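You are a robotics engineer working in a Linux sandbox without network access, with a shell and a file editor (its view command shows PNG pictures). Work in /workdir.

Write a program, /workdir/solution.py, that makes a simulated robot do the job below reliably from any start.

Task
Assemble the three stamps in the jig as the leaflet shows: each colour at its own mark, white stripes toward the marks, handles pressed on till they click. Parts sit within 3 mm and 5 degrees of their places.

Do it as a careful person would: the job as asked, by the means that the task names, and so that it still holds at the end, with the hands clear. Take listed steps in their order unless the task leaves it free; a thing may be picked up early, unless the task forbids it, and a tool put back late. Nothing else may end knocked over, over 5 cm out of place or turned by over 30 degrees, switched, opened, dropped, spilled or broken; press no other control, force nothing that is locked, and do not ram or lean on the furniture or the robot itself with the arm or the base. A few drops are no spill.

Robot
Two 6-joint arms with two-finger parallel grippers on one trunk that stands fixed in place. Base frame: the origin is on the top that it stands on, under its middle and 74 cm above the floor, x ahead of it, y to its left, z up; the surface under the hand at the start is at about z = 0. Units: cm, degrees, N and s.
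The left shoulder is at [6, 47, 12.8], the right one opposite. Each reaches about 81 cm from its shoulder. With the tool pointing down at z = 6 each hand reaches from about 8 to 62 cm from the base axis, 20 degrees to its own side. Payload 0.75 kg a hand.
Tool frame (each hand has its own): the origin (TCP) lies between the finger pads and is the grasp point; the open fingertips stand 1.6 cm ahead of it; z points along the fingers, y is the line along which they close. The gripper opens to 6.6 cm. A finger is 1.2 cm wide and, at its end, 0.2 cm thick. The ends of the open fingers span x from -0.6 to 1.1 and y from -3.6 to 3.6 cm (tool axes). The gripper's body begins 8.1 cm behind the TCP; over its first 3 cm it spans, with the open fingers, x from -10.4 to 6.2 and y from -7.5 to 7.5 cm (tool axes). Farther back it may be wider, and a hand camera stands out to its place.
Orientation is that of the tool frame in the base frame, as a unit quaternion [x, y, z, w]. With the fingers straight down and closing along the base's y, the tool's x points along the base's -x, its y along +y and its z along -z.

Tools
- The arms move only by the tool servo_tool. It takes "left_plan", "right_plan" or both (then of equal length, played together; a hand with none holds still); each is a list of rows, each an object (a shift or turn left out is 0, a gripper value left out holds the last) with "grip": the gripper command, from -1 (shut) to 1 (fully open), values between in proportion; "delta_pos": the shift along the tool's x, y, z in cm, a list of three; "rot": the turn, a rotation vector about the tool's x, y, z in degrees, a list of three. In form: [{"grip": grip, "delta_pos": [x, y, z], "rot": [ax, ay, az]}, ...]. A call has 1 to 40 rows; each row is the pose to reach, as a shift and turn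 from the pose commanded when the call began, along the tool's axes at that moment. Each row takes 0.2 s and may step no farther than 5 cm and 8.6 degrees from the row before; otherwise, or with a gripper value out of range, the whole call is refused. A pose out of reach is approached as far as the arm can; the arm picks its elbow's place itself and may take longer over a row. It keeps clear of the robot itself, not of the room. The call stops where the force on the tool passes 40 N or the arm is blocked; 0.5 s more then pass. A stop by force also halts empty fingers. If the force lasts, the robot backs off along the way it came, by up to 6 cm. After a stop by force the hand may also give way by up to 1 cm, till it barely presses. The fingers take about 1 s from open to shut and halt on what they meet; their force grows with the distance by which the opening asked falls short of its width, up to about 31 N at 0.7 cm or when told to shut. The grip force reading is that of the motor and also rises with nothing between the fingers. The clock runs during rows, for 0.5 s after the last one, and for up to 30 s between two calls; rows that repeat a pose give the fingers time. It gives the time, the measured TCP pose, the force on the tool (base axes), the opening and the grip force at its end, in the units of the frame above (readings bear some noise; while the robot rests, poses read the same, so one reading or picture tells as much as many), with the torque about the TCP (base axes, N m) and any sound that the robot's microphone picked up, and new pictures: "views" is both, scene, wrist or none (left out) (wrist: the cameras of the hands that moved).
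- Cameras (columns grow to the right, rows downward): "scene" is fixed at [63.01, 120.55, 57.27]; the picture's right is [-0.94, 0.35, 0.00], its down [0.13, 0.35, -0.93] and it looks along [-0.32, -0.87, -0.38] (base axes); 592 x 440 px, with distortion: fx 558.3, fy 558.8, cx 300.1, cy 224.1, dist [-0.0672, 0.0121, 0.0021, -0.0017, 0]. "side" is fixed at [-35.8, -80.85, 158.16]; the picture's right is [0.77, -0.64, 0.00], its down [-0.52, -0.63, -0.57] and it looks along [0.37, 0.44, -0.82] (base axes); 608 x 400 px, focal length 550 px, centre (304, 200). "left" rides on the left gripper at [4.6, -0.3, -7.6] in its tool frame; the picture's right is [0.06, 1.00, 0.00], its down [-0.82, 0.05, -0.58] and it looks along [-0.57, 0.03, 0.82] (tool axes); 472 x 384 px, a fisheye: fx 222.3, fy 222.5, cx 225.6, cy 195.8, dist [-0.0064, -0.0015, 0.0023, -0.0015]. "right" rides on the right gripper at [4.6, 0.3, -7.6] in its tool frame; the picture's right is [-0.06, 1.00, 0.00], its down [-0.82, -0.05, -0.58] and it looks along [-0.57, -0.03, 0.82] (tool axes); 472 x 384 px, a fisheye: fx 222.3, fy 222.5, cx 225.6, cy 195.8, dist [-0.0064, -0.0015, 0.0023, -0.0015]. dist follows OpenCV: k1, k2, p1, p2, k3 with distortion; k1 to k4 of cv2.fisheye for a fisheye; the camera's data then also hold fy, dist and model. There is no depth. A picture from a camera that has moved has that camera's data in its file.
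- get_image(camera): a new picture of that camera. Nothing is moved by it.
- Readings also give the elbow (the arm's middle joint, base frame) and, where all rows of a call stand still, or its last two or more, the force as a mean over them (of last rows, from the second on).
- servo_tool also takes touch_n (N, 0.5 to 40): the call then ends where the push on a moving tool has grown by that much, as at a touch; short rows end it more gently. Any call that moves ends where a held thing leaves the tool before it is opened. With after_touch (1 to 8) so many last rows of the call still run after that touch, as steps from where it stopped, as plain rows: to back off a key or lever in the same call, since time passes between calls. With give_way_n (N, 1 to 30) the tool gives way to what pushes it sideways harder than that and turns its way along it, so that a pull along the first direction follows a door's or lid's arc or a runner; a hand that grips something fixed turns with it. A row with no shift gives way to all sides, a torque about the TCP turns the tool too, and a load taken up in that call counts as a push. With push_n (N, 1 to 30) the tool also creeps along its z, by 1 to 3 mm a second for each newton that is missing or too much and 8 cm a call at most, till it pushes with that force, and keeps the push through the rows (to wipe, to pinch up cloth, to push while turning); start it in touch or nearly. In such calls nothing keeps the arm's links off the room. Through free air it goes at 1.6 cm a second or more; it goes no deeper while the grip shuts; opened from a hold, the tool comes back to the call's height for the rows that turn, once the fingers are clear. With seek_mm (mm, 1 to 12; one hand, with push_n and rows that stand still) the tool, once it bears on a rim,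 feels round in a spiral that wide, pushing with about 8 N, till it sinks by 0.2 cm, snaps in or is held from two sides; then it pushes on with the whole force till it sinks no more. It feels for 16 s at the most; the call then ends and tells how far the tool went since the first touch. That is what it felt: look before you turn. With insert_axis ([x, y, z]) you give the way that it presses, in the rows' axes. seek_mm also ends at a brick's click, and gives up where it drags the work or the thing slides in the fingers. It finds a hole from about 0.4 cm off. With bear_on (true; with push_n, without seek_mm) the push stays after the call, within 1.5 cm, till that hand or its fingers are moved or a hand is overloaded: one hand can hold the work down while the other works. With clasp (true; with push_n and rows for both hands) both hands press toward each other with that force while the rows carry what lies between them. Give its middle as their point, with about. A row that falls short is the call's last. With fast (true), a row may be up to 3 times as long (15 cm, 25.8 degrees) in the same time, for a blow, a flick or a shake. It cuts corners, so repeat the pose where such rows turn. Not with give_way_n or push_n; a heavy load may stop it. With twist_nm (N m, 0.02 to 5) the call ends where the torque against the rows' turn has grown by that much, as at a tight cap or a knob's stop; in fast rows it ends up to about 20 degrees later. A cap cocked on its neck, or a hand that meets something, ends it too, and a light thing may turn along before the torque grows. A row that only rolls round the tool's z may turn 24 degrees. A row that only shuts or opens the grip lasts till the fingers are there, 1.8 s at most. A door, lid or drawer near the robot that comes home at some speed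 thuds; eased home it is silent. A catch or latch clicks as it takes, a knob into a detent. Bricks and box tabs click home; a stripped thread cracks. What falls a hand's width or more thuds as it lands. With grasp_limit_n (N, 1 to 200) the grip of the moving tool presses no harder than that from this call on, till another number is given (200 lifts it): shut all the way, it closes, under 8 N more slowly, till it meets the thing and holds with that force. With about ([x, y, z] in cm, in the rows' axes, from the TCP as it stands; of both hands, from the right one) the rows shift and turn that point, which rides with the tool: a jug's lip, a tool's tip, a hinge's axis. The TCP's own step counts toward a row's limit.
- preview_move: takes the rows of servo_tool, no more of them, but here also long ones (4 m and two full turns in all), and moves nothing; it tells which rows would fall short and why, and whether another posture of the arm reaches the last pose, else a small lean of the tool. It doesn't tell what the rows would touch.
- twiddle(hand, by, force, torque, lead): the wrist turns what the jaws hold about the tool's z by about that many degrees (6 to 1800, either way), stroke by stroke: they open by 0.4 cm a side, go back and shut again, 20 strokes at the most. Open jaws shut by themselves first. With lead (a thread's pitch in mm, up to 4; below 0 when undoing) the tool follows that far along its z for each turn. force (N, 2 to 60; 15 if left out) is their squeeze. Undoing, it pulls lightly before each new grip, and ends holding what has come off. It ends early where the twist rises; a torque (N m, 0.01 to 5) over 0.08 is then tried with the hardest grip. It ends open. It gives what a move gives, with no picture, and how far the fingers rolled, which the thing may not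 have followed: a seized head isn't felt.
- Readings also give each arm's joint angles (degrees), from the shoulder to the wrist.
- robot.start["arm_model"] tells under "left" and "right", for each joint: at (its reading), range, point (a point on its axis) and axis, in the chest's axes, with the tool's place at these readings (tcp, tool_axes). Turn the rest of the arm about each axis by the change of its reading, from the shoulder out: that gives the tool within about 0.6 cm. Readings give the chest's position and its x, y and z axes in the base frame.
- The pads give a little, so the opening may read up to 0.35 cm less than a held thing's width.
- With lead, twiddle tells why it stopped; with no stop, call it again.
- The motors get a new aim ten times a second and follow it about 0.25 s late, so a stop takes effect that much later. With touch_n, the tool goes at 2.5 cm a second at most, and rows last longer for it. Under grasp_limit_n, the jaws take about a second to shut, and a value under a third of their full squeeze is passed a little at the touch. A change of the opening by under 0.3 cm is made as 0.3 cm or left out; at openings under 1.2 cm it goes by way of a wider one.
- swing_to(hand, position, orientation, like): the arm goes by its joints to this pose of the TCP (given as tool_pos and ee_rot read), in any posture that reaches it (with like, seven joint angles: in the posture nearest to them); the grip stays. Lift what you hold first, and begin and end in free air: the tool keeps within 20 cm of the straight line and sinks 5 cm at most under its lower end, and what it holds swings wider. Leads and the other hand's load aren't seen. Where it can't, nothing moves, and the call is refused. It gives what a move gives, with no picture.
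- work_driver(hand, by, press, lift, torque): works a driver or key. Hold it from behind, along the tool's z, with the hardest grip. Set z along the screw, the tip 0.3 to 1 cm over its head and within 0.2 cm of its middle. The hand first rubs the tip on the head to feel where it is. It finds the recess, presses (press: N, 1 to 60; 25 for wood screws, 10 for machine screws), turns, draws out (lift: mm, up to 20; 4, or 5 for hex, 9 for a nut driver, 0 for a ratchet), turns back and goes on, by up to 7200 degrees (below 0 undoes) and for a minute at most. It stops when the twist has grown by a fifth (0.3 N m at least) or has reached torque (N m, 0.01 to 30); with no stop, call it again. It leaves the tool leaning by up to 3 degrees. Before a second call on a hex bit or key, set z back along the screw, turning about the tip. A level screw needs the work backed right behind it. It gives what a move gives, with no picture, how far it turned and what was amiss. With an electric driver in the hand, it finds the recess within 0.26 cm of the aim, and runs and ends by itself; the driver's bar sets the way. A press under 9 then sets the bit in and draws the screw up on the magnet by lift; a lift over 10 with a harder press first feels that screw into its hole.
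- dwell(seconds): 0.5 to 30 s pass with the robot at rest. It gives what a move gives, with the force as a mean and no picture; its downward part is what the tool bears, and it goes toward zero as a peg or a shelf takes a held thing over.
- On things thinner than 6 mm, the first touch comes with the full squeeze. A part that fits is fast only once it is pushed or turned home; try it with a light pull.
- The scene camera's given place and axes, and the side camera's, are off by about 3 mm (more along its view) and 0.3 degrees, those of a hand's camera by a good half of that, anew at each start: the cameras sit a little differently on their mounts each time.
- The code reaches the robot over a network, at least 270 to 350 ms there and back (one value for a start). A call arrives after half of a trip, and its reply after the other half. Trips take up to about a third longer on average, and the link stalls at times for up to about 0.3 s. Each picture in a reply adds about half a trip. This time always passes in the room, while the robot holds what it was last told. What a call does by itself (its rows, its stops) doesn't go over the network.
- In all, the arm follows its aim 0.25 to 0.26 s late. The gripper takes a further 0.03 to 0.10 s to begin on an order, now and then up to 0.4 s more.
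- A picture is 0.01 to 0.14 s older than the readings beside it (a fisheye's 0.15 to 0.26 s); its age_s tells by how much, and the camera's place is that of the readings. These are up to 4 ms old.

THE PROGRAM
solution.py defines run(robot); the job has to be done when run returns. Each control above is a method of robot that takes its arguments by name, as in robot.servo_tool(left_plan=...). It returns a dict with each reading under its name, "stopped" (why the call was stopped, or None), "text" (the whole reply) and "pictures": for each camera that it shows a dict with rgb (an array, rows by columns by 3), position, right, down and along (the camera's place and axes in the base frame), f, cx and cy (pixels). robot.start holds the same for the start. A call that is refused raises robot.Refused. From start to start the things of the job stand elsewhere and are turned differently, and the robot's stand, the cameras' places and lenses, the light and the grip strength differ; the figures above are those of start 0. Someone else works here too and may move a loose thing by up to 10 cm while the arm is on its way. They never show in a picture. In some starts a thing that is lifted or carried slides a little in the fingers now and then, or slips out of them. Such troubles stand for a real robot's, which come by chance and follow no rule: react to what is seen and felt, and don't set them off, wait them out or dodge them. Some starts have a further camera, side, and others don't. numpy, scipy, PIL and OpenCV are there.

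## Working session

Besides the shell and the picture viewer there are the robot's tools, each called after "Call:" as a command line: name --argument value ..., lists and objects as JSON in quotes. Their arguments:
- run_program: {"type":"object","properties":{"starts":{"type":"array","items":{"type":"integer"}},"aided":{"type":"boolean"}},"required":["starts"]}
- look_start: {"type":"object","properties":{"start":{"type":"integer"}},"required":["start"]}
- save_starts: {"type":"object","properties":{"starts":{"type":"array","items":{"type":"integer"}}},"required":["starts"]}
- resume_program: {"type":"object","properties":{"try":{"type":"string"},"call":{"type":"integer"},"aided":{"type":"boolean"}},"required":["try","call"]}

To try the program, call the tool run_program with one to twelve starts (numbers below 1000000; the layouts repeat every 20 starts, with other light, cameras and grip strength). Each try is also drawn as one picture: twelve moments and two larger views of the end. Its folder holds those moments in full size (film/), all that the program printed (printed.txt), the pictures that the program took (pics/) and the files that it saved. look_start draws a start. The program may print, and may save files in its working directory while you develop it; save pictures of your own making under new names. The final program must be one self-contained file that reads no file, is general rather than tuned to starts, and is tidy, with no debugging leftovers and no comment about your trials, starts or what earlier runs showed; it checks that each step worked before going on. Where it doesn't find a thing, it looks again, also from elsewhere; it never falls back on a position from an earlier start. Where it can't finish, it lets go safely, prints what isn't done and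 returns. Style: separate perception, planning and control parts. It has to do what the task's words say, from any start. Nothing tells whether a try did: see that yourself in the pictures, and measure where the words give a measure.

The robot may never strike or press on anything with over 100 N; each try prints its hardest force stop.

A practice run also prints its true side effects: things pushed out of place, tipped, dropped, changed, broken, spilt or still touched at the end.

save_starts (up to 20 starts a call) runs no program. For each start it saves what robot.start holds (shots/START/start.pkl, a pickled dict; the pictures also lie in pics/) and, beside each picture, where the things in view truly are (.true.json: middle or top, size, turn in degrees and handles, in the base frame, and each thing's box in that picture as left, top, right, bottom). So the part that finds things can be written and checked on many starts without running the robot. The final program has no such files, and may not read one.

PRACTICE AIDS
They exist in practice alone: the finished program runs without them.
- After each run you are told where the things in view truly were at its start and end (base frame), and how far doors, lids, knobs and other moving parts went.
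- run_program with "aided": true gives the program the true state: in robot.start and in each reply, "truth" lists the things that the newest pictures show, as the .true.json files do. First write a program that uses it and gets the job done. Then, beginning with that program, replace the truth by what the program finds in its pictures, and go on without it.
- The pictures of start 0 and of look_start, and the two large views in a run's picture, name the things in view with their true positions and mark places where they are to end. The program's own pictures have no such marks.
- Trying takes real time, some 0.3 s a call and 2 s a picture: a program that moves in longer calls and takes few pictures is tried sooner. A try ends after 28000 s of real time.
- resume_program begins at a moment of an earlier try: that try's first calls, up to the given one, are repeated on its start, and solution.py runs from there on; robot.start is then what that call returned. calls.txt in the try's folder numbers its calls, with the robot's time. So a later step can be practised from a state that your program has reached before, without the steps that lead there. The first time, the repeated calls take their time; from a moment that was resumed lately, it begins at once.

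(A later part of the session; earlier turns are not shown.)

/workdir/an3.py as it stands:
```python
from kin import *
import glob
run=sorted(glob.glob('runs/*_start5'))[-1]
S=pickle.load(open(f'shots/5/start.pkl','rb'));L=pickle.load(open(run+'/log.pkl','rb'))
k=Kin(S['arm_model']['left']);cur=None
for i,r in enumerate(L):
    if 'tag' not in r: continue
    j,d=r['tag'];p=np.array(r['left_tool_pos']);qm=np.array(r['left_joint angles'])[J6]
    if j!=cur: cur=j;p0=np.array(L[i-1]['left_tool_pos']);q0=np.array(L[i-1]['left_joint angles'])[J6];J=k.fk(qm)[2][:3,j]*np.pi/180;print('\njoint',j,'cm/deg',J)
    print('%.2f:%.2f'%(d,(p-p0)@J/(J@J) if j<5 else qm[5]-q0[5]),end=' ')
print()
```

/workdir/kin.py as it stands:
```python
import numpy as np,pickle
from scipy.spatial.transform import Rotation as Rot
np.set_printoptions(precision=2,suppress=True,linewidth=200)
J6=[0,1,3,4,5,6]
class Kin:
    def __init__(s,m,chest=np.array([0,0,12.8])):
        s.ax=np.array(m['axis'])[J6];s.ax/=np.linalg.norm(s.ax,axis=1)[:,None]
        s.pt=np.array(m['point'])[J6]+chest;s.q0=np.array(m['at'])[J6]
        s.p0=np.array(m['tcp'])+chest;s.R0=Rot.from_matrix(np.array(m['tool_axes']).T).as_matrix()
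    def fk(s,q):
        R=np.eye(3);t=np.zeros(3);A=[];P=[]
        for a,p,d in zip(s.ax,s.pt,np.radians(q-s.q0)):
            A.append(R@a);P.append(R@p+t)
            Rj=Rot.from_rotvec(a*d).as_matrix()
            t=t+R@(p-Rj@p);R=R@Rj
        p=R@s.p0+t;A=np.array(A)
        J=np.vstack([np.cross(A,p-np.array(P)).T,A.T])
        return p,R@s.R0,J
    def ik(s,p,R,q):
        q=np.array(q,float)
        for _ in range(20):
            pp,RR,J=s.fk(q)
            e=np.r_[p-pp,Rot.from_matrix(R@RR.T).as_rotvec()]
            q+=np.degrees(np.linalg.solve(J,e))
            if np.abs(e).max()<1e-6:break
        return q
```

```bash
cd /workdir; head -14 runs/006_start5/printed.txt; cat >> an3.py <<'E'
for i,r in enumerate(L):
    if r.get('tag',(0,))[0] in (3,4) and i%2==0 and i<215: print(r['tag'][0],'%.2f'%r['tag'][1],r['left_tool_pos'],r['left_ee_rot'],r['left_joint angles'],r['t'])
E
python3 an3.py | tail -32
```

```text
a pos [22.25  3.98  6.29] err [ 0.25 -0.02 -0.71] [ 1.03  0.23 -0.11] None [5.9, -14.8, -0.5] 272.2 []
a pos [22.3   3.9   4.64] err [ 0.3  -0.1   0.64] [-0.34 -0.46 -0.11] None [0.4, -1.8, 5.0] 273.7 []
z3.00 pos [22.26  3.93  3.55] err [ 0.26 -0.07  0.55] [-0.34 -0.23  0.  ] None [0.1, 1.5, 4.3] 275.2 []
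z2.50 pos [22.32  3.81  3.07] err [ 0.32 -0.19  0.57] [-0.46 -0.34  0.  ] None [0.1, 0.2, 4.1] 276.6 []
z2.00 pos [22.3   3.8   2.65] err [ 0.3  -0.2   0.65] [-0.46 -0.34  0.  ] None [0.0, -1.2, 4.8] 278.1 []
z1.75 pos [22.31  3.8   2.35] err [ 0.31 -0.2   0.6 ] [-0.46 -0.34  0.  ] None [0.1, 0.7, 3.5] 279.6 []
z1.50 pos [22.33  3.84  2.06] err [ 0.33 -0.16  0.56] [-0.46 -0.34  0.  ] None [1.7, -1.3, 5.1] 281.1 []
z1.25 pos [22.29  3.87  1.81] err [ 0.29 -0.13  0.56] [-0.46 -0.34  0.  ] None [0.9, -1.8, 4.6] 282.6 []
z1.00 pos [22.29  3.89  1.66] err [ 0.29 -0.11  0.66] [-0.46 -0.34  0.  ] None [-0.8, 1.2, 10.6] 284.0 []
z0.50 pos [22.28  3.89  1.66] err [ 0.28 -0.11  1.16] [-0.46 -0.34  0.  ] None [-2.2, 5.9, 19.1] 285.5 []
z0.00 pos [22.28  3.89  1.66] err [ 0.28 -0.11  1.66] [-0.57 -0.46 -0.11] None [-2.1, 5.5, 26.3] 287.0 []
z-0.50 pos [22.28  3.9   1.66] err [ 0.28 -0.1   2.16] [-0.69 -0.46 -0.11] None [-3.9, 10.6, 35.2] 288.5 []
z-1.00 pos [22.23  3.73  1.7 ] err [ 0.23 -0.27  2.7 ] [-1.03 -0.57 -0.11] stopped in row 3 (left hand): the force on the tool passed its limit at 48 N (the readings are from after the stop); the commanded pose is now the measured one [-0.7, 2.0, 0.3] 289.8 ['stops so far: 1, the hardest at 48 N', 'stopped in row 3 (left hand): the force on the tool passed its limit at 48 N (the readings are from after the stop); the commanded pose is now the measured one']
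z0.00 pos [22.11  4.13  1.84] err [0.11 0.13 1.84] [ 0.23 -0.11 -0.11] None [-0.8, 1.4, -5.2] 291.3 ['stops so far: 1, the hardest at 48 N']
3 0.24 [34.21, 3.87, 7.09] [-0.003, 1.0, -0.001, 0.002] [56.9, 35.4, 0.0, 67.6, -0.1, 76.8, 57.1] 170.7
3 0.40 [34.16, 3.93, 7.0] [-0.003, 1.0, 0.0, 0.001] [56.9, 35.4, 0.0, 67.7, -0.1, 76.8, 57.1] 172.9
3 0.56 [33.95, 3.95, 6.98] [-0.002, 1.0, 0.001, -0.004] [56.9, 35.4, 0.0, 67.8, 0.4, 77.2, 56.9] 175.1
3 0.72 [33.96, 3.94, 7.0] [-0.002, 1.0, 0.001, -0.004] [56.9, 35.4, 0.0, 67.7, 0.4, 77.3, 56.9] 177.3
3 0.72 [33.88, 3.87, 6.99] [-0.001, 1.0, -0.001, -0.007] [56.8, 35.4, 0.0, 67.7, 0.8, 77.2, 56.8] 179.5
3 0.56 [33.91, 3.88, 6.99] [-0.001, 1.0, -0.001, -0.006] [56.8, 35.4, 0.0, 67.7, 0.7, 77.2, 56.8] 181.7
3 0.40 [33.93, 3.88, 7.0] [-0.001, 1.0, -0.001, -0.006] [56.8, 35.4, 0.0, 67.6, 0.7, 77.2, 56.8] 183.9
3 0.24 [33.99, 3.92, 7.02] [-0.001, 1.0, -0.001, -0.005] [56.8, 35.5, 0.0, 67.6, 0.7, 77.2, 56.7] 186.0
3 0.08 [34.16, 3.89, 7.0] [-0.001, 1.0, -0.001, -0.001] [56.8, 35.5, 0.0, 67.6, 0.1, 76.9, 56.8] 188.2
3 -0.08 [34.16, 3.9, 6.99] [-0.001, 1.0, -0.001, 0.0] [56.8, 35.5, 0.0, 67.7, 0.1, 76.8, 56.8] 190.4
3 -0.24 [34.24, 4.02, 7.01] [-0.001, 1.0, 0.003, 0.002] [56.8, 35.5, 0.0, 67.7, -0.3, 77.0, 56.9] 192.6
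3 -0.40 [34.25, 4.01, 7.02] [-0.001, 1.0, 0.002, 0.002] [56.8, 35.5, 0.0, 67.6, -0.3, 77.0, 56.9] 194.7
3 -0.56 [34.25, 4.01, 7.03] [-0.001, 1.0, 0.003, 0.002] [56.8, 35.5, 0.0, 67.6, -0.3, 77.1, 56.9] 196.8
3 -0.72 [34.25, 4.01, 7.03] [-0.001, 1.0, 0.003, 0.002] [56.8, 35.5, 0.0, 67.6, -0.3, 77.1, 56.9] 199.0
3 -0.72 [34.35, 4.1, 7.05] [0.0, 1.0, 0.004, 0.003] [56.8, 35.5, 0.0, 67.5, -0.6, 77.2, 56.9] 201.2
3 -0.40 [34.34, 4.09, 7.05] [-0.001, 1.0, 0.004, 0.003] [56.8, 35.5, 0.0, 67.5, -0.6, 77.2, 57.0] 203.4
3 -0.08 [34.22, 4.0, 6.86] [-0.002, 1.0, 0.002, 0.002] [56.8, 35.5, 0.0, 67.8, -0.3, 76.8, 57.1] 205.5
4 0.08 [34.21, 4.0, 6.86] [-0.002, 1.0, 0.002, 0.002] [56.8, 35.5, 0.0, 67.9, -0.3, 76.8, 57.1] 207.7
4 0.24 [34.14, 4.07, 6.92] [-0.002, 1.0, 0.003, 0.0] [56.8, 35.5, 0.0, 67.8, -0.2, 77.1, 57.1] 209.9
4 0.40 [34.13, 4.07, 6.93] [-0.002, 1.0, 0.003, 0.0] [56.8, 35.5, 0.0, 67.8, -0.2, 77.1, 57.1] 212.0
4 0.56 [34.09, 4.1, 6.94] [-0.002, 1.0, 0.004, -0.001] [56.8, 35.5, 0.0, 67.8, -0.1, 77.2, 57.1] 214.3
4 0.72 [34.06, 4.1, 6.9] [-0.002, 1.0, 0.004, -0.002] [56.8, 35.5, 0.0, 67.8, -0.1, 77.3, 57.1] 216.4
4 0.72 [34.03, 4.11, 6.89] [-0.002, 1.0, 0.005, -0.002] [56.9, 35.5, 0.0, 67.9, -0.1, 77.3, 57.1] 218.6
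4 0.56 [34.02, 4.16, 6.9] [-0.002, 1.0, 0.006, -0.003] [56.9, 35.5, 0.0, 67.9, -0.1, 77.4, 57.1] 220.8
4 0.40 [34.02, 4.17, 6.92] [-0.002, 1.0, 0.006, -0.003] [56.9, 35.5, 0.0, 67.8, -0.1, 77.5, 57.1] 223.1
4 0.24 [34.1, 4.02, 7.01] [-0.002, 1.0, 0.003, -0.001] [56.9, 35.5, 0.0, 67.7, -0.1, 77.3, 57.0] 225.2
4 0.08 [34.1, 4.02, 7.0] [-0.002, 1.0, 0.003, -0.001] [56.9, 35.5, 0.0, 67.7, -0.1, 77.3, 57.0] 227.4
4 -0.08 [34.11, 4.01, 7.01] [-0.002, 1.0, 0.003, -0.001] [56.8, 35.5, 0.0, 67.6, 0.0, 77.3, 57.0] 229.6
4 -0.24 [34.16, 3.94, 7.09] [-0.002, 1.0, 0.002, 0.0] [56.8, 35.5, 0.0, 67.4, 0.0, 77.3, 57.0] 231.7
4 -0.40 [34.26, 3.78, 7.09] [-0.002, 1.0, -0.003, 0.003] [56.8, 35.5, 0.0, 67.5, 0.0, 76.7, 57.0] 234.1
4 -0.56 [34.25, 3.79, 7.06] [-0.002, 1.0, -0.003, 0.003] [56.8, 35.5, 0.0, 67.5, 0.0, 76.6, 57.0] 236.2
4 -0.72 [34.25, 3.78, 7.06] [-0.002, 1.0, -0.003, 0.003] [56.8, 35.5, 0.0, 67.5, 0.0, 76.6, 57.0] 238.3
```

```bash
cd /workdir && ls && ls src runs && cat src/a_geom.py src/b_shapes.py src/c_fit.py
```

```text
an1.py
an2.py
an3.py
cal_jig.py
cal_parts.py
cal_parts2.py
dev.py
dump.py
fing.py
items.pkl
kin.py
kin0.py
models.py
mont.py
pics
rot.py
runs
shots
solution.py
src
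start0
tr.py
true0.pkl
true5.pkl
v
vis0.py
runs:
002_start4
003_start4
004_start0
004_start5
005_start0
005_start3
005_start4
006_start5

src:
a_geom.py
b_shapes.py
c_fit.py
import itertools
from dataclasses import dataclass, field

import cv2
import numpy as np
from scipy import ndimage
from scipy.spatial.transform import Rotation

# ---------------------------------------------------------------- geometry
# Poses are 4 x 4 matrices, lengths are in cm.


def pose(position=(0, 0, 0), rotation=None):
    result = np.eye(4)
    result[:3, 3] = position
    if rotation is not None:
        result[:3, :3] = rotation
    return result


def turn(vector):
    """Rotation matrix of a rotation vector in degrees."""
    return cv2.Rodrigues(np.radians(np.asarray(vector, float)))[0]


def turn_vector(rotation):
    return Rotation.from_matrix(rotation[:3, :3]).as_rotvec(degrees=True)


def flat(x, y, z, yaw=0.0):
    return pose((x, y, z), turn((0, 0, yaw)))


def inverse(T):
    return pose(-T[:3, :3].T @ T[:3, 3], T[:3, :3].T)


def apply(T, points):
    return np.asarray(points, float) @ T[:3, :3].T + T[:3, 3]


def step(vector):
    """Pose of a shift (cm) and a rotation vector (degrees)."""
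    return pose(vector[:3], turn(vector[3:6]))


def difference(start, end):
    """The step from one pose to another, in the axes of the first."""
    between = inverse(start) @ end
    return np.r_[between[:3, 3], turn_vector(between)]


def yaw_of(T):
    return np.degrees(np.arctan2(T[1, 0] - T[0, 1], T[0, 0] + T[1, 1]))


def tilt_of(T):
    return np.degrees(np.arccos(np.clip(T[2, 2], -1, 1)))


def wrap(angle):
    return (angle + 180) % 360 - 180


def unit(vectors):
    vectors = np.asarray(vectors, float)
    return vectors / np.maximum(np.linalg.norm(vectors, axis=-1, keepdims=True), 1e-9)


def norm(vector):
    return float(np.linalg.norm(vector))


# ------------------------------------------------------- shapes of the things
# A thing's frame has its origin in the middle of its underside, z up, y along
# its length, and its stripe (the jig: its marks) toward -x.

NOTHING, GREY, WHITE, DARK, HOLE, RED, GREEN, BLUE, FINGER = range(9)
COLOURS = {"red": RED, "green": GREEN, "blue": BLUE}


class Shape:
    """Convex solids, each of one material, and the edges that may show in a picture."""

    def __init__(self):
        self.solids = []
        self.edges = []

    def add(self, lower, upper, material, rims=(True, True), uprights=True):
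        """Adds the solid between two anticlockwise rings of corners."""
        lower, upper = np.asarray(lower, float), np.asarray(upper, float)
        sides = unit(np.cross(np.roll(lower, -1, 0) - lower, upper - lower))
        normals = np.vstack([sides, (0, 0, -1), (0, 0, 1)])
        corners = np.vstack([lower, upper])
        middle = corners.mean(0)
        radius = np.linalg.norm(corners - middle, axis=1).max()
        self.solids.append((normals, (corners @ normals.T).max(0), material, middle, radius))
        for ring, shown in zip((lower, upper), rims):
            if shown:
                self.outline(ring)
        if uprights:
            self.edges += list(zip(lower, upper))

    def outline(self, ring):
        self.edges += list(zip(ring, np.roll(ring, -1, 0)))

    def box(self, width, length, bottom, top, material, at=(0, 0), radius=0.0, edges=True):
        self.add(ring(width, length, bottom, at, radius), ring(width, length, top, at, radius),
                 material, (edges, edges), edges)

    def patch(self, corners, material):
        """A flat print on an upward face."""
        self.add(corners, corners + (0, 0, 0.01), material, (False, True), False)

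    def walls(self, width, length, thickness, bottom, top, material, at=(0, 0)):
        for side in (-1, 1):
            self.box(thickness, length, bottom, top, material, edges=False,
                     at=(at[0] + side * (width - thickness) / 2, at[1]))
            self.box(width, thickness, bottom, top, material, edges=False,
                     at=(at[0], at[1] + side * (length - thickness) / 2))
        for inset in (0, 2 * thickness):
            lower, upper = (ring(width - inset, length - inset, z, at) for z in (bottom, top))
            self.outline(lower)
            self.outline(upper)
            self.edges += list(zip(lower, upper))


def ring(width, length, z, at=(0, 0), radius=0.0):
    """Corners of a rectangle, rounded if it has a radius."""
    corners = []
    for quarter, (sx, sy) in enumerate(((1, 1), (-1, 1), (-1, -1), (1, -1))):
        for angle in np.radians(90 * quarter + np.linspace(0, 90, 4 if radius > 0.3 else 2 if radius else 1)):
            corners.append((at[0] + sx * (width / 2 - radius) + radius * np.cos(angle),
                            at[1] + sy * (length / 2 - radius) + radius * np.sin(angle), z))
    return np.array(corners)


def circle(diameter, z, at, corners=10):
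    angles = np.arange(corners) * 2 * np.pi / corners
    return np.c_[at[0] + diameter / 2 * np.cos(angles), at[1] + diameter / 2 * np.sin(angles),
                 np.full(corners, z)]


def finger_shape(gap):
    """The two fingers in the tool's frame, drawn a little too large."""
    shape = Shape()
    sections = ((1.85, 0.72, -0.15, 0.45), (-2.7, 1.8, 0.05, 2.45), (-2.8, 1.9, 0.05, 6.5), (-7.0, 3.2, 0.3, 6.5))
    for side in (-1, 1):
        rings = [ring(2 * half, outer - inner, z, (0, side * (gap + inner + outer) / 2))
                 for z, half, inner, outer in sections]
        shape.add(rings[1], rings[0], FINGER, (False, False), False)
        shape.add(rings[3], rings[2], FINGER, (False, False), False)
    return shape


# ---------------------------------------------------------------- perception


class View:
    """A picture from a hand's fisheye camera."""

    IMAGE_CIRCLE = 238.0

    def __init__(self, picture):
        self.image = picture["rgb"].astype(np.float32)
        self.focal = np.array([picture["f"], picture.get("fy", picture["f"])])
        self.centre = np.array([picture["cx"], picture["cy"]])
        self.distortion = np.r_[1.0, picture["dist"]][::-1]
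        axes = np.array([picture["right"], picture["down"], picture["along"]]).T
        self.pose = pose(picture["position"], Rotation.from_matrix(axes).as_matrix())

    def project(self, points):
        """Pixels of points in the camera's frame."""
        aside = np.maximum(np.hypot(points[..., 0], points[..., 1]), 1e-9)
        angle = np.arctan2(aside, points[..., 2])
        radius = angle * np.polyval(self.distortion, angle ** 2)
        return points[..., :2] * (radius / aside)[..., None] * self.focal + self.centre

    def rays(self, pixels):
        offset = (pixels - self.centre) / self.focal
        angle = radius = np.maximum(np.linalg.norm(offset, axis=-1), 1e-9)
        for _ in range(4):
            angle = radius / np.polyval(self.distortion, np.minimum(angle, 1.4) ** 2)
        return np.concatenate([offset * (np.sin(angle) / radius)[..., None], np.cos(angle)[..., None]], -1)

    def contains(self, pixels, margin=0.0):
        size = np.array(self.image.shape[1::-1]) - 1
        return (np.all((pixels >= margin) & (pixels <= size - margin), axis=-1)
                & (np.linalg.norm(pixels - self.centre, axis=-1) < self.IMAGE_CIRCLE - margin))

    def colours(self, pixels):
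        table = pixels.astype(np.float32).reshape(len(pixels), -1, 2)
        return cv2.remap(self.image, table, None, cv2.INTER_LINEAR).reshape(*pixels.shape[:-1], 3)


def likeness(colours, material):
    """How much colours look like a material; a clear edge makes a step of about 0.5."""
    r, g, b = colours[..., 0], colours[..., 1], colours[..., 2]
    peak = np.maximum(np.maximum(r, g), b) + 20
    if material == RED:
        return np.clip(np.minimum(r - g, r - 2 * g + b) / peak, 0, 1)
    if material == GREEN:
        return np.clip(np.minimum(g - r, 4 * (g - b)) / peak, 0, 1)
    if material == BLUE:
        return np.clip(np.minimum(b - r, 2 * (b - g)) / peak, 0, 1)
    if material == WHITE:
        return np.minimum(np.minimum(r, g), b) / 160
    brightness = np.log((r + g + b) / 3 + 25)
    return -0.7 * brightness if material in (DARK, HOLE) else brightness


def cast(rays, scene):
    """Distance, material, normal and owner of what each ray meets first.

    The scene is a list of shapes with their poses in the camera's frame."""
    distance = np.full(len(rays), np.inf)
    material = np.full(len(rays), NOTHING)
    normal = np.zeros((len(rays), 3))
    owner = np.full(len(rays), -1)
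    for index, (shape, T) in enumerate(scene):
        eye, local = inverse(T)[:3, 3], rays @ T[:3, :3]
        for normals, offsets, stuff, middle, radius in shape.solids:
            away = middle - eye
            near = np.nonzero(away @ away - (local @ away) ** 2 < radius ** 2)[0]
            if not len(near):
                continue
            slope = local[near] @ normals.T
            slope[np.abs(slope) < 1e-9] = 1e-9
            reach = (offsets - normals @ eye) / slope
            entries = np.where(slope < 0, reach, -np.inf)
            entry = entries.max(1)
            hit = (entry < np.where(slope > 0, reach, np.inf).min(1)) & (entry > 0) & (entry < distance[near])
            near = near[hit]
            distance[near], material[near], owner[near] = entry[hit], stuff, index
            normal[near] = normals[entries[hit].argmax(1)] @ T[:3, :3].T
    return distance, material, normal, owner


@dataclass
class Probes:
    """Points on the visible edges of a shape, and how each edge should look."""
    points: np.ndarray       # in the shape's frame
    pixels: np.ndarray
    across: np.ndarray       # unit vector in the picture, away from the telling material
    telling: np.ndarray      # the material that marks the edge (GREY: the brighter side)
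    weight: np.ndarray
    span: np.ndarray         # length of edge that the point stands for, in pixels
    source: np.ndarray


def probe_edges(view, shape, T, others, spacing):
    starts, ends = np.array(shape.edges).transpose(1, 0, 2)
    lengths = np.linalg.norm(view.project(apply(T, ends)) - view.project(apply(T, starts)), axis=1)
    counts = np.where(lengths < 2, 0, np.clip(np.round(lengths / spacing), 1, 40)).astype(int)
    edge = np.repeat(np.arange(len(counts)), counts)
    share = (np.arange(len(edge)) - np.repeat(np.cumsum(counts) - counts, counts) + 0.5) / counts[edge]
    points = starts[edge] + share[:, None] * (ends - starts)[edge]
    placed = apply(T, points)
    pixels = view.project(placed)
    along = unit(view.project(apply(T, points + 0.01 * unit(ends - starts)[edge])) - pixels)
    across = along[:, ::-1] * (1, -1)
    beside = pixels + np.array([-2.0, -0.1, 0.1, 2.0])[:, None, None] * across
    hits = cast(view.rays(beside).reshape(-1, 3), [(shape, T)] + others)
    distance, material, normal, owner = (h.reshape(4, len(points), *h.shape[1:]) for h in hits)
    depth = np.linalg.norm(placed, axis=1)
    touching = (np.abs(distance[1:3] - depth) < 0.12) & (owner[1:3] == 0)
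    shown = (touching.any(0) & (distance[1:3] > depth - 0.12).all(0) & (material != FINGER).all(0)
             & (material[0] == material[1]) & (material[2] == material[3]) & view.contains(pixels, 5))
    fold = material[1] == material[2]
    upward = normal @ T[:3, 2]
    with np.errstate(invalid="ignore"):
        lighter = upward[1] - upward[2] + 0.4 * np.clip(np.nan_to_num(distance[2] - distance[1]), -1, 1)
    wide = (np.abs(upward[0] - upward[1]) < 0.3) & (np.abs(upward[2] - upward[3]) < 0.3)
    shown &= ~fold | ((np.abs(lighter) > 0.3) & wide)
    first = np.where(fold, lighter > 0, material[1] > material[2])
    telling = np.where(fold, GREY, np.maximum(material[1], material[2]))
    span = lengths[edge] / counts[edge]
    weight = np.where(telling == GREY, 0.3, 1.0) * np.minimum(span / spacing, 1)
    across = across * np.where(first, 1, -1)[:, None]
    return Probes(*(a[shown] for a in (points, pixels, across, telling, weight, span, np.c_[edge, share])))


def find_edges(view, probes, reach):
    """Offset of the real edge from each probe, in pixels, and how clear it is (0 to 1)."""
    offsets = np.arange(-reach - 3, reach + 3.01, 0.5)
    along = probes.across[:, ::-1] * (1, -1) * probes.span[:, None]
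    pixels = (probes.pixels[:, None, None] + offsets[:, None, None] * probes.across[:, None, None]
              + np.linspace(-0.4, 0.4, 5)[:, None] * along[:, None, None])
    profiles = view.colours(pixels).mean(2)
    alike = np.zeros(profiles.shape[:2])
    for material in np.unique(probes.telling):
        rows = probes.telling == material
        alike[rows] = likeness(profiles[rows], material)
    drop = alike[:, 3:-9] - alike[:, 9:-3]
    middle = offsets[6:-6]
    drop *= view.contains(probes.pixels[:, None] + middle[:, None] * probes.across[:, None], 2)
    best = (np.minimum(drop, 0.3 + 0.2 * drop) * np.exp(-0.4 * (middle / reach) ** 2)).argmax(1)
    rows = np.arange(len(best))[:, None]
    clear = np.clip((drop[rows[:, 0], best] - 0.03) / 0.12, 0, 1)
    found = middle[best]
    for _ in range(3):
        index = np.clip(np.round((found - offsets[0]) * 2).astype(int), 5, len(offsets) - 6)
        window = index[:, None] + np.arange(-5, 6)
        local = profiles[rows, window]
        change = local[:, 1:3].mean(1) - local[:, -3:-1].mean(1)
        slope = np.einsum("nkc,nc->nk", local[:, :-1] - local[:, 1:], change)
        slope = np.maximum(slope - 0.3 * slope[:, 2:-2].max(1, keepdims=True), 0) + 1e-9
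        places = offsets[window[:, :-1]] + 0.25
        slope *= np.exp(-0.5 * ((places - found[:, None]) / 1.5) ** 2)
        found = (slope * places).sum(1) / slope.sum(1)
    return found, clear


@dataclass
class Fit:
    pose: np.ndarray         # in the camera's frame
    support: float = 0.0     # share of the expected edges that lie where the pose puts them
    amount: float = 0.0      # weighted number of such edge points
    spread: np.ndarray = field(default_factory=lambda: np.full(6, np.inf))


def fit_pose(view, shape, T, others=(), reaches=(8, 5, 3, 2), prior=None, spacing=7.0):
    """Moves a shape till its edges lie on those of the picture.

    prior is a pose with its standard deviations along the shape's own axes."""
    expected, sigma = prior or (T, (3, 3, 3, 15, 15, 30))
    stiffness = 1 / np.asarray(sigma, float) ** 2
    fit = Fit(T)
    for reach in reaches:
        probes = probe_edges(view, shape, T, list(others), spacing)
        if len(probes.points) < 8:
            return Fit(T)
        found, clear = find_edges(view, probes, reach)
        targets = probes.pixels + found[:, None] * probes.across
        arms = np.radians(np.cross(np.eye(3)[:, None], probes.points))
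        motions = np.concatenate([np.broadcast_to(np.eye(3)[:, None], arms.shape), arms])
        for scale in np.geomspace(reach, max(0.6, reach / 4), 4):
            pixels = view.project(apply(T, probes.points))
            misses = ((targets - pixels) * probes.across).sum(1)
            shifted = view.project(apply(T, probes.points + 1e-3 * motions))
            jacobian = ((shifted - pixels) * probes.across).sum(2).T / 1e-3
            weights = probes.weight * clear / (1 + (misses / scale) ** 2) ** 2 / max(0.8, reach / 3) ** 2
            normal = jacobian.T @ (weights[:, None] * jacobian) + np.diag(stiffness)
            move = np.linalg.solve(normal, jacobian.T @ (weights * misses) + stiffness * difference(T, expected))
            T = T @ step(move)
        agree = probes.weight * clear * np.exp(-0.5 * ((misses - jacobian @ move) / 0.9) ** 2)
        fit = Fit(T, agree.sum() / probes.weight.sum(), agree.sum(), np.sqrt(np.diag(np.linalg.inv(normal))))
    return fit
```

```bash
cd /workdir && cat models.py dev.py kin.py tr.py && cat solution.py && cat cal_jig.py
```

```text
DIM=dict(
 jig=dict(W=8.72,L=25.4,top=1.4,rim=1.9,px=0.8,pitch=8.2,pw=4.3,pl=6.5,pt=0.35,mx=-3.0,mw=1.4,ml=5.2),
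 cover=dict(W=3.4,L=5.6,H=1.5,t=0.25,fl=0.2),
 die=dict(W=2.7,L=4.9,H=2.6,top=4.1,py=1.15,pd=0.7,pd2=0.45,ph=3.8,sx=-1.13,sw=0.5,sl=4.2,s0=2.1,s1=2.63),
 housing=dict(W=3.4,L=5.6,H=1.8,py=1.15,hd=0.85),
 handle=dict(W=3.2,L=5.6,H=2.2,r=0.7,lx=0.25,lw=1.75,ll=4.3,sx=-1.38,sw=0.5,sl=4.0,s0=1.7,s1=2.23))
def build(kind,d,col=RED):
    s=Shape()
    if kind=='jig':
        s.box(d['W'],d['L'],0,d['top'],GREY)
        for k,c in ((1,RED),(0,BLUE),(-1,GREEN)):
            s.walls(d['pw'],d['pl'],d['pt'],d['top'],d['rim'],DARK,(d['px'],k*d['pitch']))
            s.patch(ring(d['mw'],d['ml'],d['top'],(d['mx'],k*d['pitch'])),c)
    if kind=='cover':
        s.walls(d['W'],d['L'],d['t'],0,d['H'],WHITE)
        s.box(d['W']-.1,d['L']-.1,0,d['fl'],WHITE,edges=False)
    if kind=='die':
        s.box(d['W'],d['L'],0,d['H'],col)
        s.box(d['sw'],d['sl'],d['s0'],d['s1'],WHITE,(d['sx'],0))
        for k in(-1,1):
            at=(0,k*d['py'])
            s.add(circle(d['pd'],d['H'],at),circle(d['pd'],d['ph'],at),GREY)
            s.add(circle(d['pd'],d['ph'],at),circle(d['pd2'],d['top'],at),GREY,(False,True))
    if kind=='housing':
        s.box(d['W'],d['L'],0,d['H'],DARK)
        for k in(-1,1): s.patch(circle(d['hd'],d['H'],(0,k*d['py']),12),HOLE)
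    if kind=='handle':
        s.box(d['W'],d['L'],0,d['H'],col,radius=d['r'])
        s.box(d['sw'],d['sl'],d['s0'],d['s1'],WHITE,(d['sx'],0))
        s.patch(ring(d['lw'],d['ll'],d['H'],(d['lx'],0)),WHITE)
    return s
import glob,pickle,time,sys
for _f in ('a_geom','b_shapes','c_fit'): exec(compile(open(f'/workdir/src/{_f}.py').read(),_f,'exec'))
exec(open('/workdir/models.py').read())
np.set_printoptions(precision=2,suppress=True,linewidth=200)
def toolpose(r,h): return pose(r[h+'_tool_pos'],Rotation.from_quat(r[h+'_ee_rot']).as_matrix())
def draw(view,shape,T,others=(),sc=3,size=None,reach=2):
    p=probe_edges(view,shape,T,list(others),7.)
    im=cv2.resize(view.image.astype(np.uint8)[:,:,::-1],None,fx=sc,fy=sc,interpolation=cv2.INTER_CUBIC)
    if len(p.points):
      f,c=find_edges(view,p,reach)
      for px,a,ff,cc,sp in zip(p.pixels,p.across,f,c,p.span):
        t=a[::-1]*(1,-1)*sp*.3;q=lambda u:tuple(np.round(((u+.5)*sc-.5)*16).astype(int))
        cv2.line(im,q(px-t),q(px+t),(0,255,255) if cc>.3 and abs(ff)<1 else (255,0,255),1,cv2.LINE_AA,4)
    if size:
        c=(view.project(apply(T,[[0,0,1.]]))[0]*sc).astype(int);w,h=size[0]*sc//2,size[1]*sc//2
        im=cv2.copyMakeBorder(im,h,h,w,w,cv2.BORDER_CONSTANT);c=np.clip(c,0,[472*sc-1,384*sc-1]);im=im[c[1]:c[1]+2*h,c[0]:c[0]+2*w]
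    return im[::-1,::-1].copy()
def sheet(ims,cols,out='/workdir/v/a.png'):
    ims=list(ims)
    while len(ims)%cols: ims.append(ims[0]*0)
    cv2.imwrite(out,np.vstack([np.hstack(ims[i:i+cols]) for i in range(0,len(ims),cols)]))
import numpy as np,pickle
from scipy.spatial.transform import Rotation as Rot
np.set_printoptions(precision=2,suppress=True,linewidth=200)
J6=[0,1,3,4,5,6]
class Kin:
    def __init__(s,m,chest=np.array([0,0,12.8])):
        s.ax=np.array(m['axis'])[J6];s.ax/=np.linalg.norm(s.ax,axis=1)[:,None]
        s.pt=np.array(m['point'])[J6]+chest;s.q0=np.array(m['at'])[J6]
        s.p0=np.array(m['tcp'])+chest;s.R0=Rot.from_matrix(np.array(m['tool_axes']).T).as_matrix()
    def fk(s,q):
        R=np.eye(3);t=np.zeros(3);A=[];P=[]
        for a,p,d in zip(s.ax,s.pt,np.radians(q-s.q0)):
            A.append(R@a);P.append(R@p+t)
            Rj=Rot.from_rotvec(a*d).as_matrix()
            t=t+R@(p-Rj@p);R=R@Rj
        p=R@s.p0+t;A=np.array(A)
        J=np.vstack([np.cross(A,p-np.array(P)).T,A.T])
        return p,R@s.R0,J
    def ik(s,p,R,q):
        q=np.array(q,float)
        for _ in range(20):
            pp,RR,J=s.fk(q)
            e=np.r_[p-pp,Rot.from_matrix(R@RR.T).as_rotvec()]
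            q+=np.degrees(np.linalg.solve(J,e))
            if np.abs(e).max()<1e-6:break
        return q
import json,glob
def truth(s):
    T={};seen=set()
    for f in sorted(glob.glob(f'/workdir/shots/{s}/pics/*.true.json')):
        for t in json.load(open(f))['things']:
            k=(t['name'],tuple(t.get('centre',t.get('top',[]))))
            if k in seen: continue
            seen.add(k)
            T.setdefault(t['name'],[]).append(t)
    return T
import numpy as np, pickle, time, os
from scipy.spatial.transform import Rotation as Rot
DOWN=np.diag([-1.,1,-1])
def Rz(d): return Rot.from_euler('z',d,degrees=True).as_matrix()
def Ry(d): return Rot.from_euler('y',d,degrees=True).as_matrix()
class Arm:
    def __init__(s,robot,h):
        s.r=robot;s.h=h;s.last=robot.start
        s.p,s.R=s.meas()
    def meas(s):
        return np.array(s.last[s.h+'_tool_pos']),Rot.from_quat(s.last[s.h+'_ee_rot']).as_matrix()
    def go(s,p,R,grip=None,views='wrist',hold=2,**kw):
        d=s.R.T@(np.array(p)-s.p); rv=Rot.from_matrix(s.R.T@R).as_rotvec(degrees=True)
        n=int(max(1,np.ceil(np.linalg.norm(d)/3.5),np.ceil(np.linalg.norm(rv)/8)))
        rows=[dict(delta_pos=list(d*(i+1)/n),rot=list(rv*(i+1)/n)) for i in range(n)]
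        rows+= [dict(rows[-1]) for _ in range(hold)]
        if grip is not None:
            for r in rows: r['grip']=grip
        s.last=s.r.servo_tool(**{s.h+'_plan':rows},views=views,**kw)
        s.p,s.R=np.array(p,float),R
        mp,mR=s.meas()
        if 0: print(s.h,'cmd',np.round(p,2),'err',np.round(mp-s.p,2),np.round(Rot.from_matrix(mR@R.T).as_rotvec(degrees=True),2),s.last['stopped'],s.last[s.h+'_ft_force'],s.last[s.h+'_joint angles'],s.last['t'])
        LOG.append(dict(s.last,cmd=(s.p,s.R),hand=s.h))
        return s.last
LOG=[]


import numpy as np,pickle
from scipy.spatial.transform import Rotation as Rot
np.set_printoptions(precision=2,suppress=True,linewidth=200)
J6=[0,1,3,4,5,6]
class Kin:
    def __init__(s,m,chest=np.array([0,0,12.8])):
        s.ax=np.array(m['axis'])[J6];s.ax/=np.linalg.norm(s.ax,axis=1)[:,None]
        s.pt=np.array(m['point'])[J6]+chest;s.q0=np.array(m['at'])[J6]
        s.p0=np.array(m['tcp'])+chest;s.R0=Rot.from_matrix(np.array(m['tool_axes']).T).as_matrix()
    def fk(s,q):
        R=np.eye(3);t=np.zeros(3);A=[];P=[]
        for a,p,d in zip(s.ax,s.pt,np.radians(q-s.q0)):
            A.append(R@a);P.append(R@p+t)
            Rj=Rot.from_rotvec(a*d).as_matrix()
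            t=t+R@(p-Rj@p);R=R@Rj
        p=R@s.p0+t;A=np.array(A)
        J=np.vstack([np.cross(A,p-np.array(P)).T,A.T])
        return p,R@s.R0,J
    def ik(s,p,R,q):
        q=np.array(q,float)
        for _ in range(20):
            pp,RR,J=s.fk(q)
            e=np.r_[p-pp,Rot.from_matrix(R@RR.T).as_rotvec()]
            q+=np.degrees(np.linalg.solve(J,e))
            if np.abs(e).max()<1e-6:break
        return q

def run(robot):
    L,Rr=Arm(robot,'left'),Arm(robot,'right')
    Rr.go([30,-35,20],DOWN,views='none')
    k=Kin(robot.start['arm_model']['left'])
    L.go([30,4,12],DOWN,views='none');L.go([34,4,7],DOWN,views='none')
    q=k.ik(L.p,L.R,np.array(L.last['left_joint angles'])[J6])
    for j,(st,n) in enumerate(((.04,12),(.12,12),(.08,12),(.08,10),(.08,10),(.1,6))):
        seq=list(range(1,n+1))+list(range(n-1,-2*n-1 if j==1 else -n-1,-1))
        seq+=list(range(seq[-1]+1,1,2))+[0]
        for m in seq:
            qq=q.copy();qq[j]+=m*st;p,R,_=k.fk(qq)
            L.go(p,R,views='none',hold=0);LOG[-1]['tag']=(j,m*st)
    def show(tag):
        r=L.last;mp,mR=L.meas()
        print(tag,'pos',mp,'err',mp-L.p,Rot.from_matrix(mR@L.R.T).as_rotvec(degrees=True),r['stopped'],r['left_ft_force'],r['t'],[l for l in r['text'].split('\n') if not l.startswith(('left_','right_','chest','t:','left joints'))])
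    def swing(p):
        L.last=robot.swing_to(hand='left',position=p,orientation=[0,1,0,0],like=L.last['left_joint angles']);L.p=np.array(p,float);L.R=DOWN;show('swing')
    L.go([22,4,7],DOWN,grip=-1,views='none');show('a')
    L.go([22,4,4],DOWN,views='none');show('a')
    for z in (3,2.5,2,1.75,1.5,1.25,1,.5,0,-.5,-1,0,1,2,4,7,4):
        L.go([22,4,z],DOWN,views='none');show('z%.2f'%z)
    L.go([22,4,0],DOWN,views='none',touch_n=3);show('touch')
    L.p=L.meas()[0]
    L.go(L.p+[0,0,5],DOWN,views='none');show('up');L.go(L.p+[0,0,-3],DOWN,views='none');show('down')
    swing([22,4,6]);swing([22,4,4]);L.go([22,4,2],DOWN,views='none');show('a')
    L.go(L.p,DOWN,views='none',push_n=25,hold=14);show('push')
    L.go(L.p,DOWN,views='none');show('rest')
    L.go(L.p+[0,0,5],DOWN,views='none');show('up');L.go(L.p+[0,0,-2],DOWN,views='none');show('down')
    swing([22,4,8])
    pickle.dump(LOG,open('log.pkl','wb'))
exec(open('/workdir/dev.py').read())
from scipy.optimize import least_squares
def calibrate(kind,items,free,rounds=3,spacing=7.):
    """items: [view,T,others,col,prior]"""
    d=DIM[kind]
    for rd in range(rounds):
        obs=[]
        for it in items:
            v,T,oth,col=it[:4];sh=build(kind,d,col)
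            f=fit_pose(v,sh,T,oth,reaches=(3,2),prior=it[4] if len(it)>4 else None);it[1]=f.pose
            p=probe_edges(v,sh,f.pose,oth,spacing);fo,cl=find_edges(v,p,3)
            obs.append((p,p.pixels+fo[:,None]*p.across,cl*p.weight))
        def res(dd,v,T,o):
            p,tg,w=o;E=np.array(build(kind,dd).edges) if isinstance(dd,dict) else dd
            e=p.source[:,0].astype(int);pts=E[e,0]+p.source[:,1:]*(E[e,1]-E[e,0])
            return ((tg-v.project(apply(T,pts)))*p.across).sum(1)
        for gn in range(3):
            E0=np.array(build(kind,d).edges);Es=[np.array(build(kind,{**d,k:d[k]+1e-3}).edges) for k in free]
            H=np.eye(len(free))*4;g=np.zeros(len(free));rs=[]
            for it,o in zip(items,obs):
                v,T=it[:2];r=res(E0,v,T,o);w=o[2]/(1+(r/.8)**2)**2
                Jd=np.array([(res(E,v,T,o)-r)/1e-3 for E in Es]).T
                Jp=np.array([(res(E0,v,T@step(e*1e-3),o)-r)/1e-3 for e in np.eye(6)]).T
                st=1/np.array(it[4][1])**2 if len(it)>4 else np.zeros(6)+1e-3
                bp=st*difference(it[4][0],T) if len(it)>4 else np.zeros(6)
                A=Jp.T@(w[:,None]*Jp)+np.diag(st);B=Jp.T@(w[:,None]*Jd);a=Jp.T@(w*r)+bp
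                H+=Jd.T@(w[:,None]*Jd)-B.T@np.linalg.solve(A,B);g+=Jd.T@(w*r)-B.T@np.linalg.solve(A,a)
                rs.append((r[o[2]>.2],A,B,a))
            dx=-np.linalg.solve(H,g)
            for k,x in zip(free,dx): d[k]+=x
            for it,(r,A,B,a) in zip(items,rs): it[1]=it[1]@step(-np.linalg.solve(A,a+B@dx))
        allr=np.concatenate([r[0] for r in rs])
        print(kind,rd,'mad %.2f'%(1.48*np.median(abs(allr))),{k:round(float(d[k]),3) for k in free})
    print('  sd',dict(zip(free,np.round(np.sqrt(np.diag(np.linalg.inv(H)))*.5,3).tolist())))
def fingers(r,h,v): return [(finger_shape(r[h+'_finger_gap']),inverse(v.pose)@toolpose(r,h))]
if __name__=='__main__':
  for s,jy in ((5,-3),(0,2)):
    L=pickle.load(open(f'runs/004_start{s}/log.pkl','rb'))
    J=flat(34,jy,0);sh=build('jig',DIM['jig']);items=[];t=time.time();out=[]
    for i,r in enumerate(L):
        if not r.get('pictures'): continue
        h=r['hand'];v=View(r['pictures'][h]);oth=fingers(r,h,v);T0=inverse(v.pose)@J
        f=max((fit_pose(v,sh,T0@flat(dx,dy,0),oth,reaches=(16,12,8,5,3,2)) for dx,dy in((0,0),(.7,0),(-.7,0),(0,.7),(0,-.7))),key=lambda f:f.amount) if (i<13 or 105<i<119) else fit_pose(v,sh,T0@corr,oth)
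        corr=inverse(T0)@f.pose
        out.append((i,[v,f.pose,oth,RED]))
        if i<13 or 105<i<119: items.append(out[-1][1])
    calibrate('jig',items,['W','L','top','px','pw','pl','pt','mx','mw','ml'])
    sh=build('jig',DIM['jig']);res={}
    for i,it in out:
        f=fit_pose(it[0],sh,it[1],it[2],reaches=(4,2,2));res[i]=f
    pickle.dump({i:(J@inverse(f.pose),f.support) for i,f in res.items()},open(f'true{s}.pkl','wb'))
    if s==5: sheet([draw(it[0],sh,it[1],it[2],2)[-460:] for it in (items[1],items[3],items[5],items[10])],2)
```

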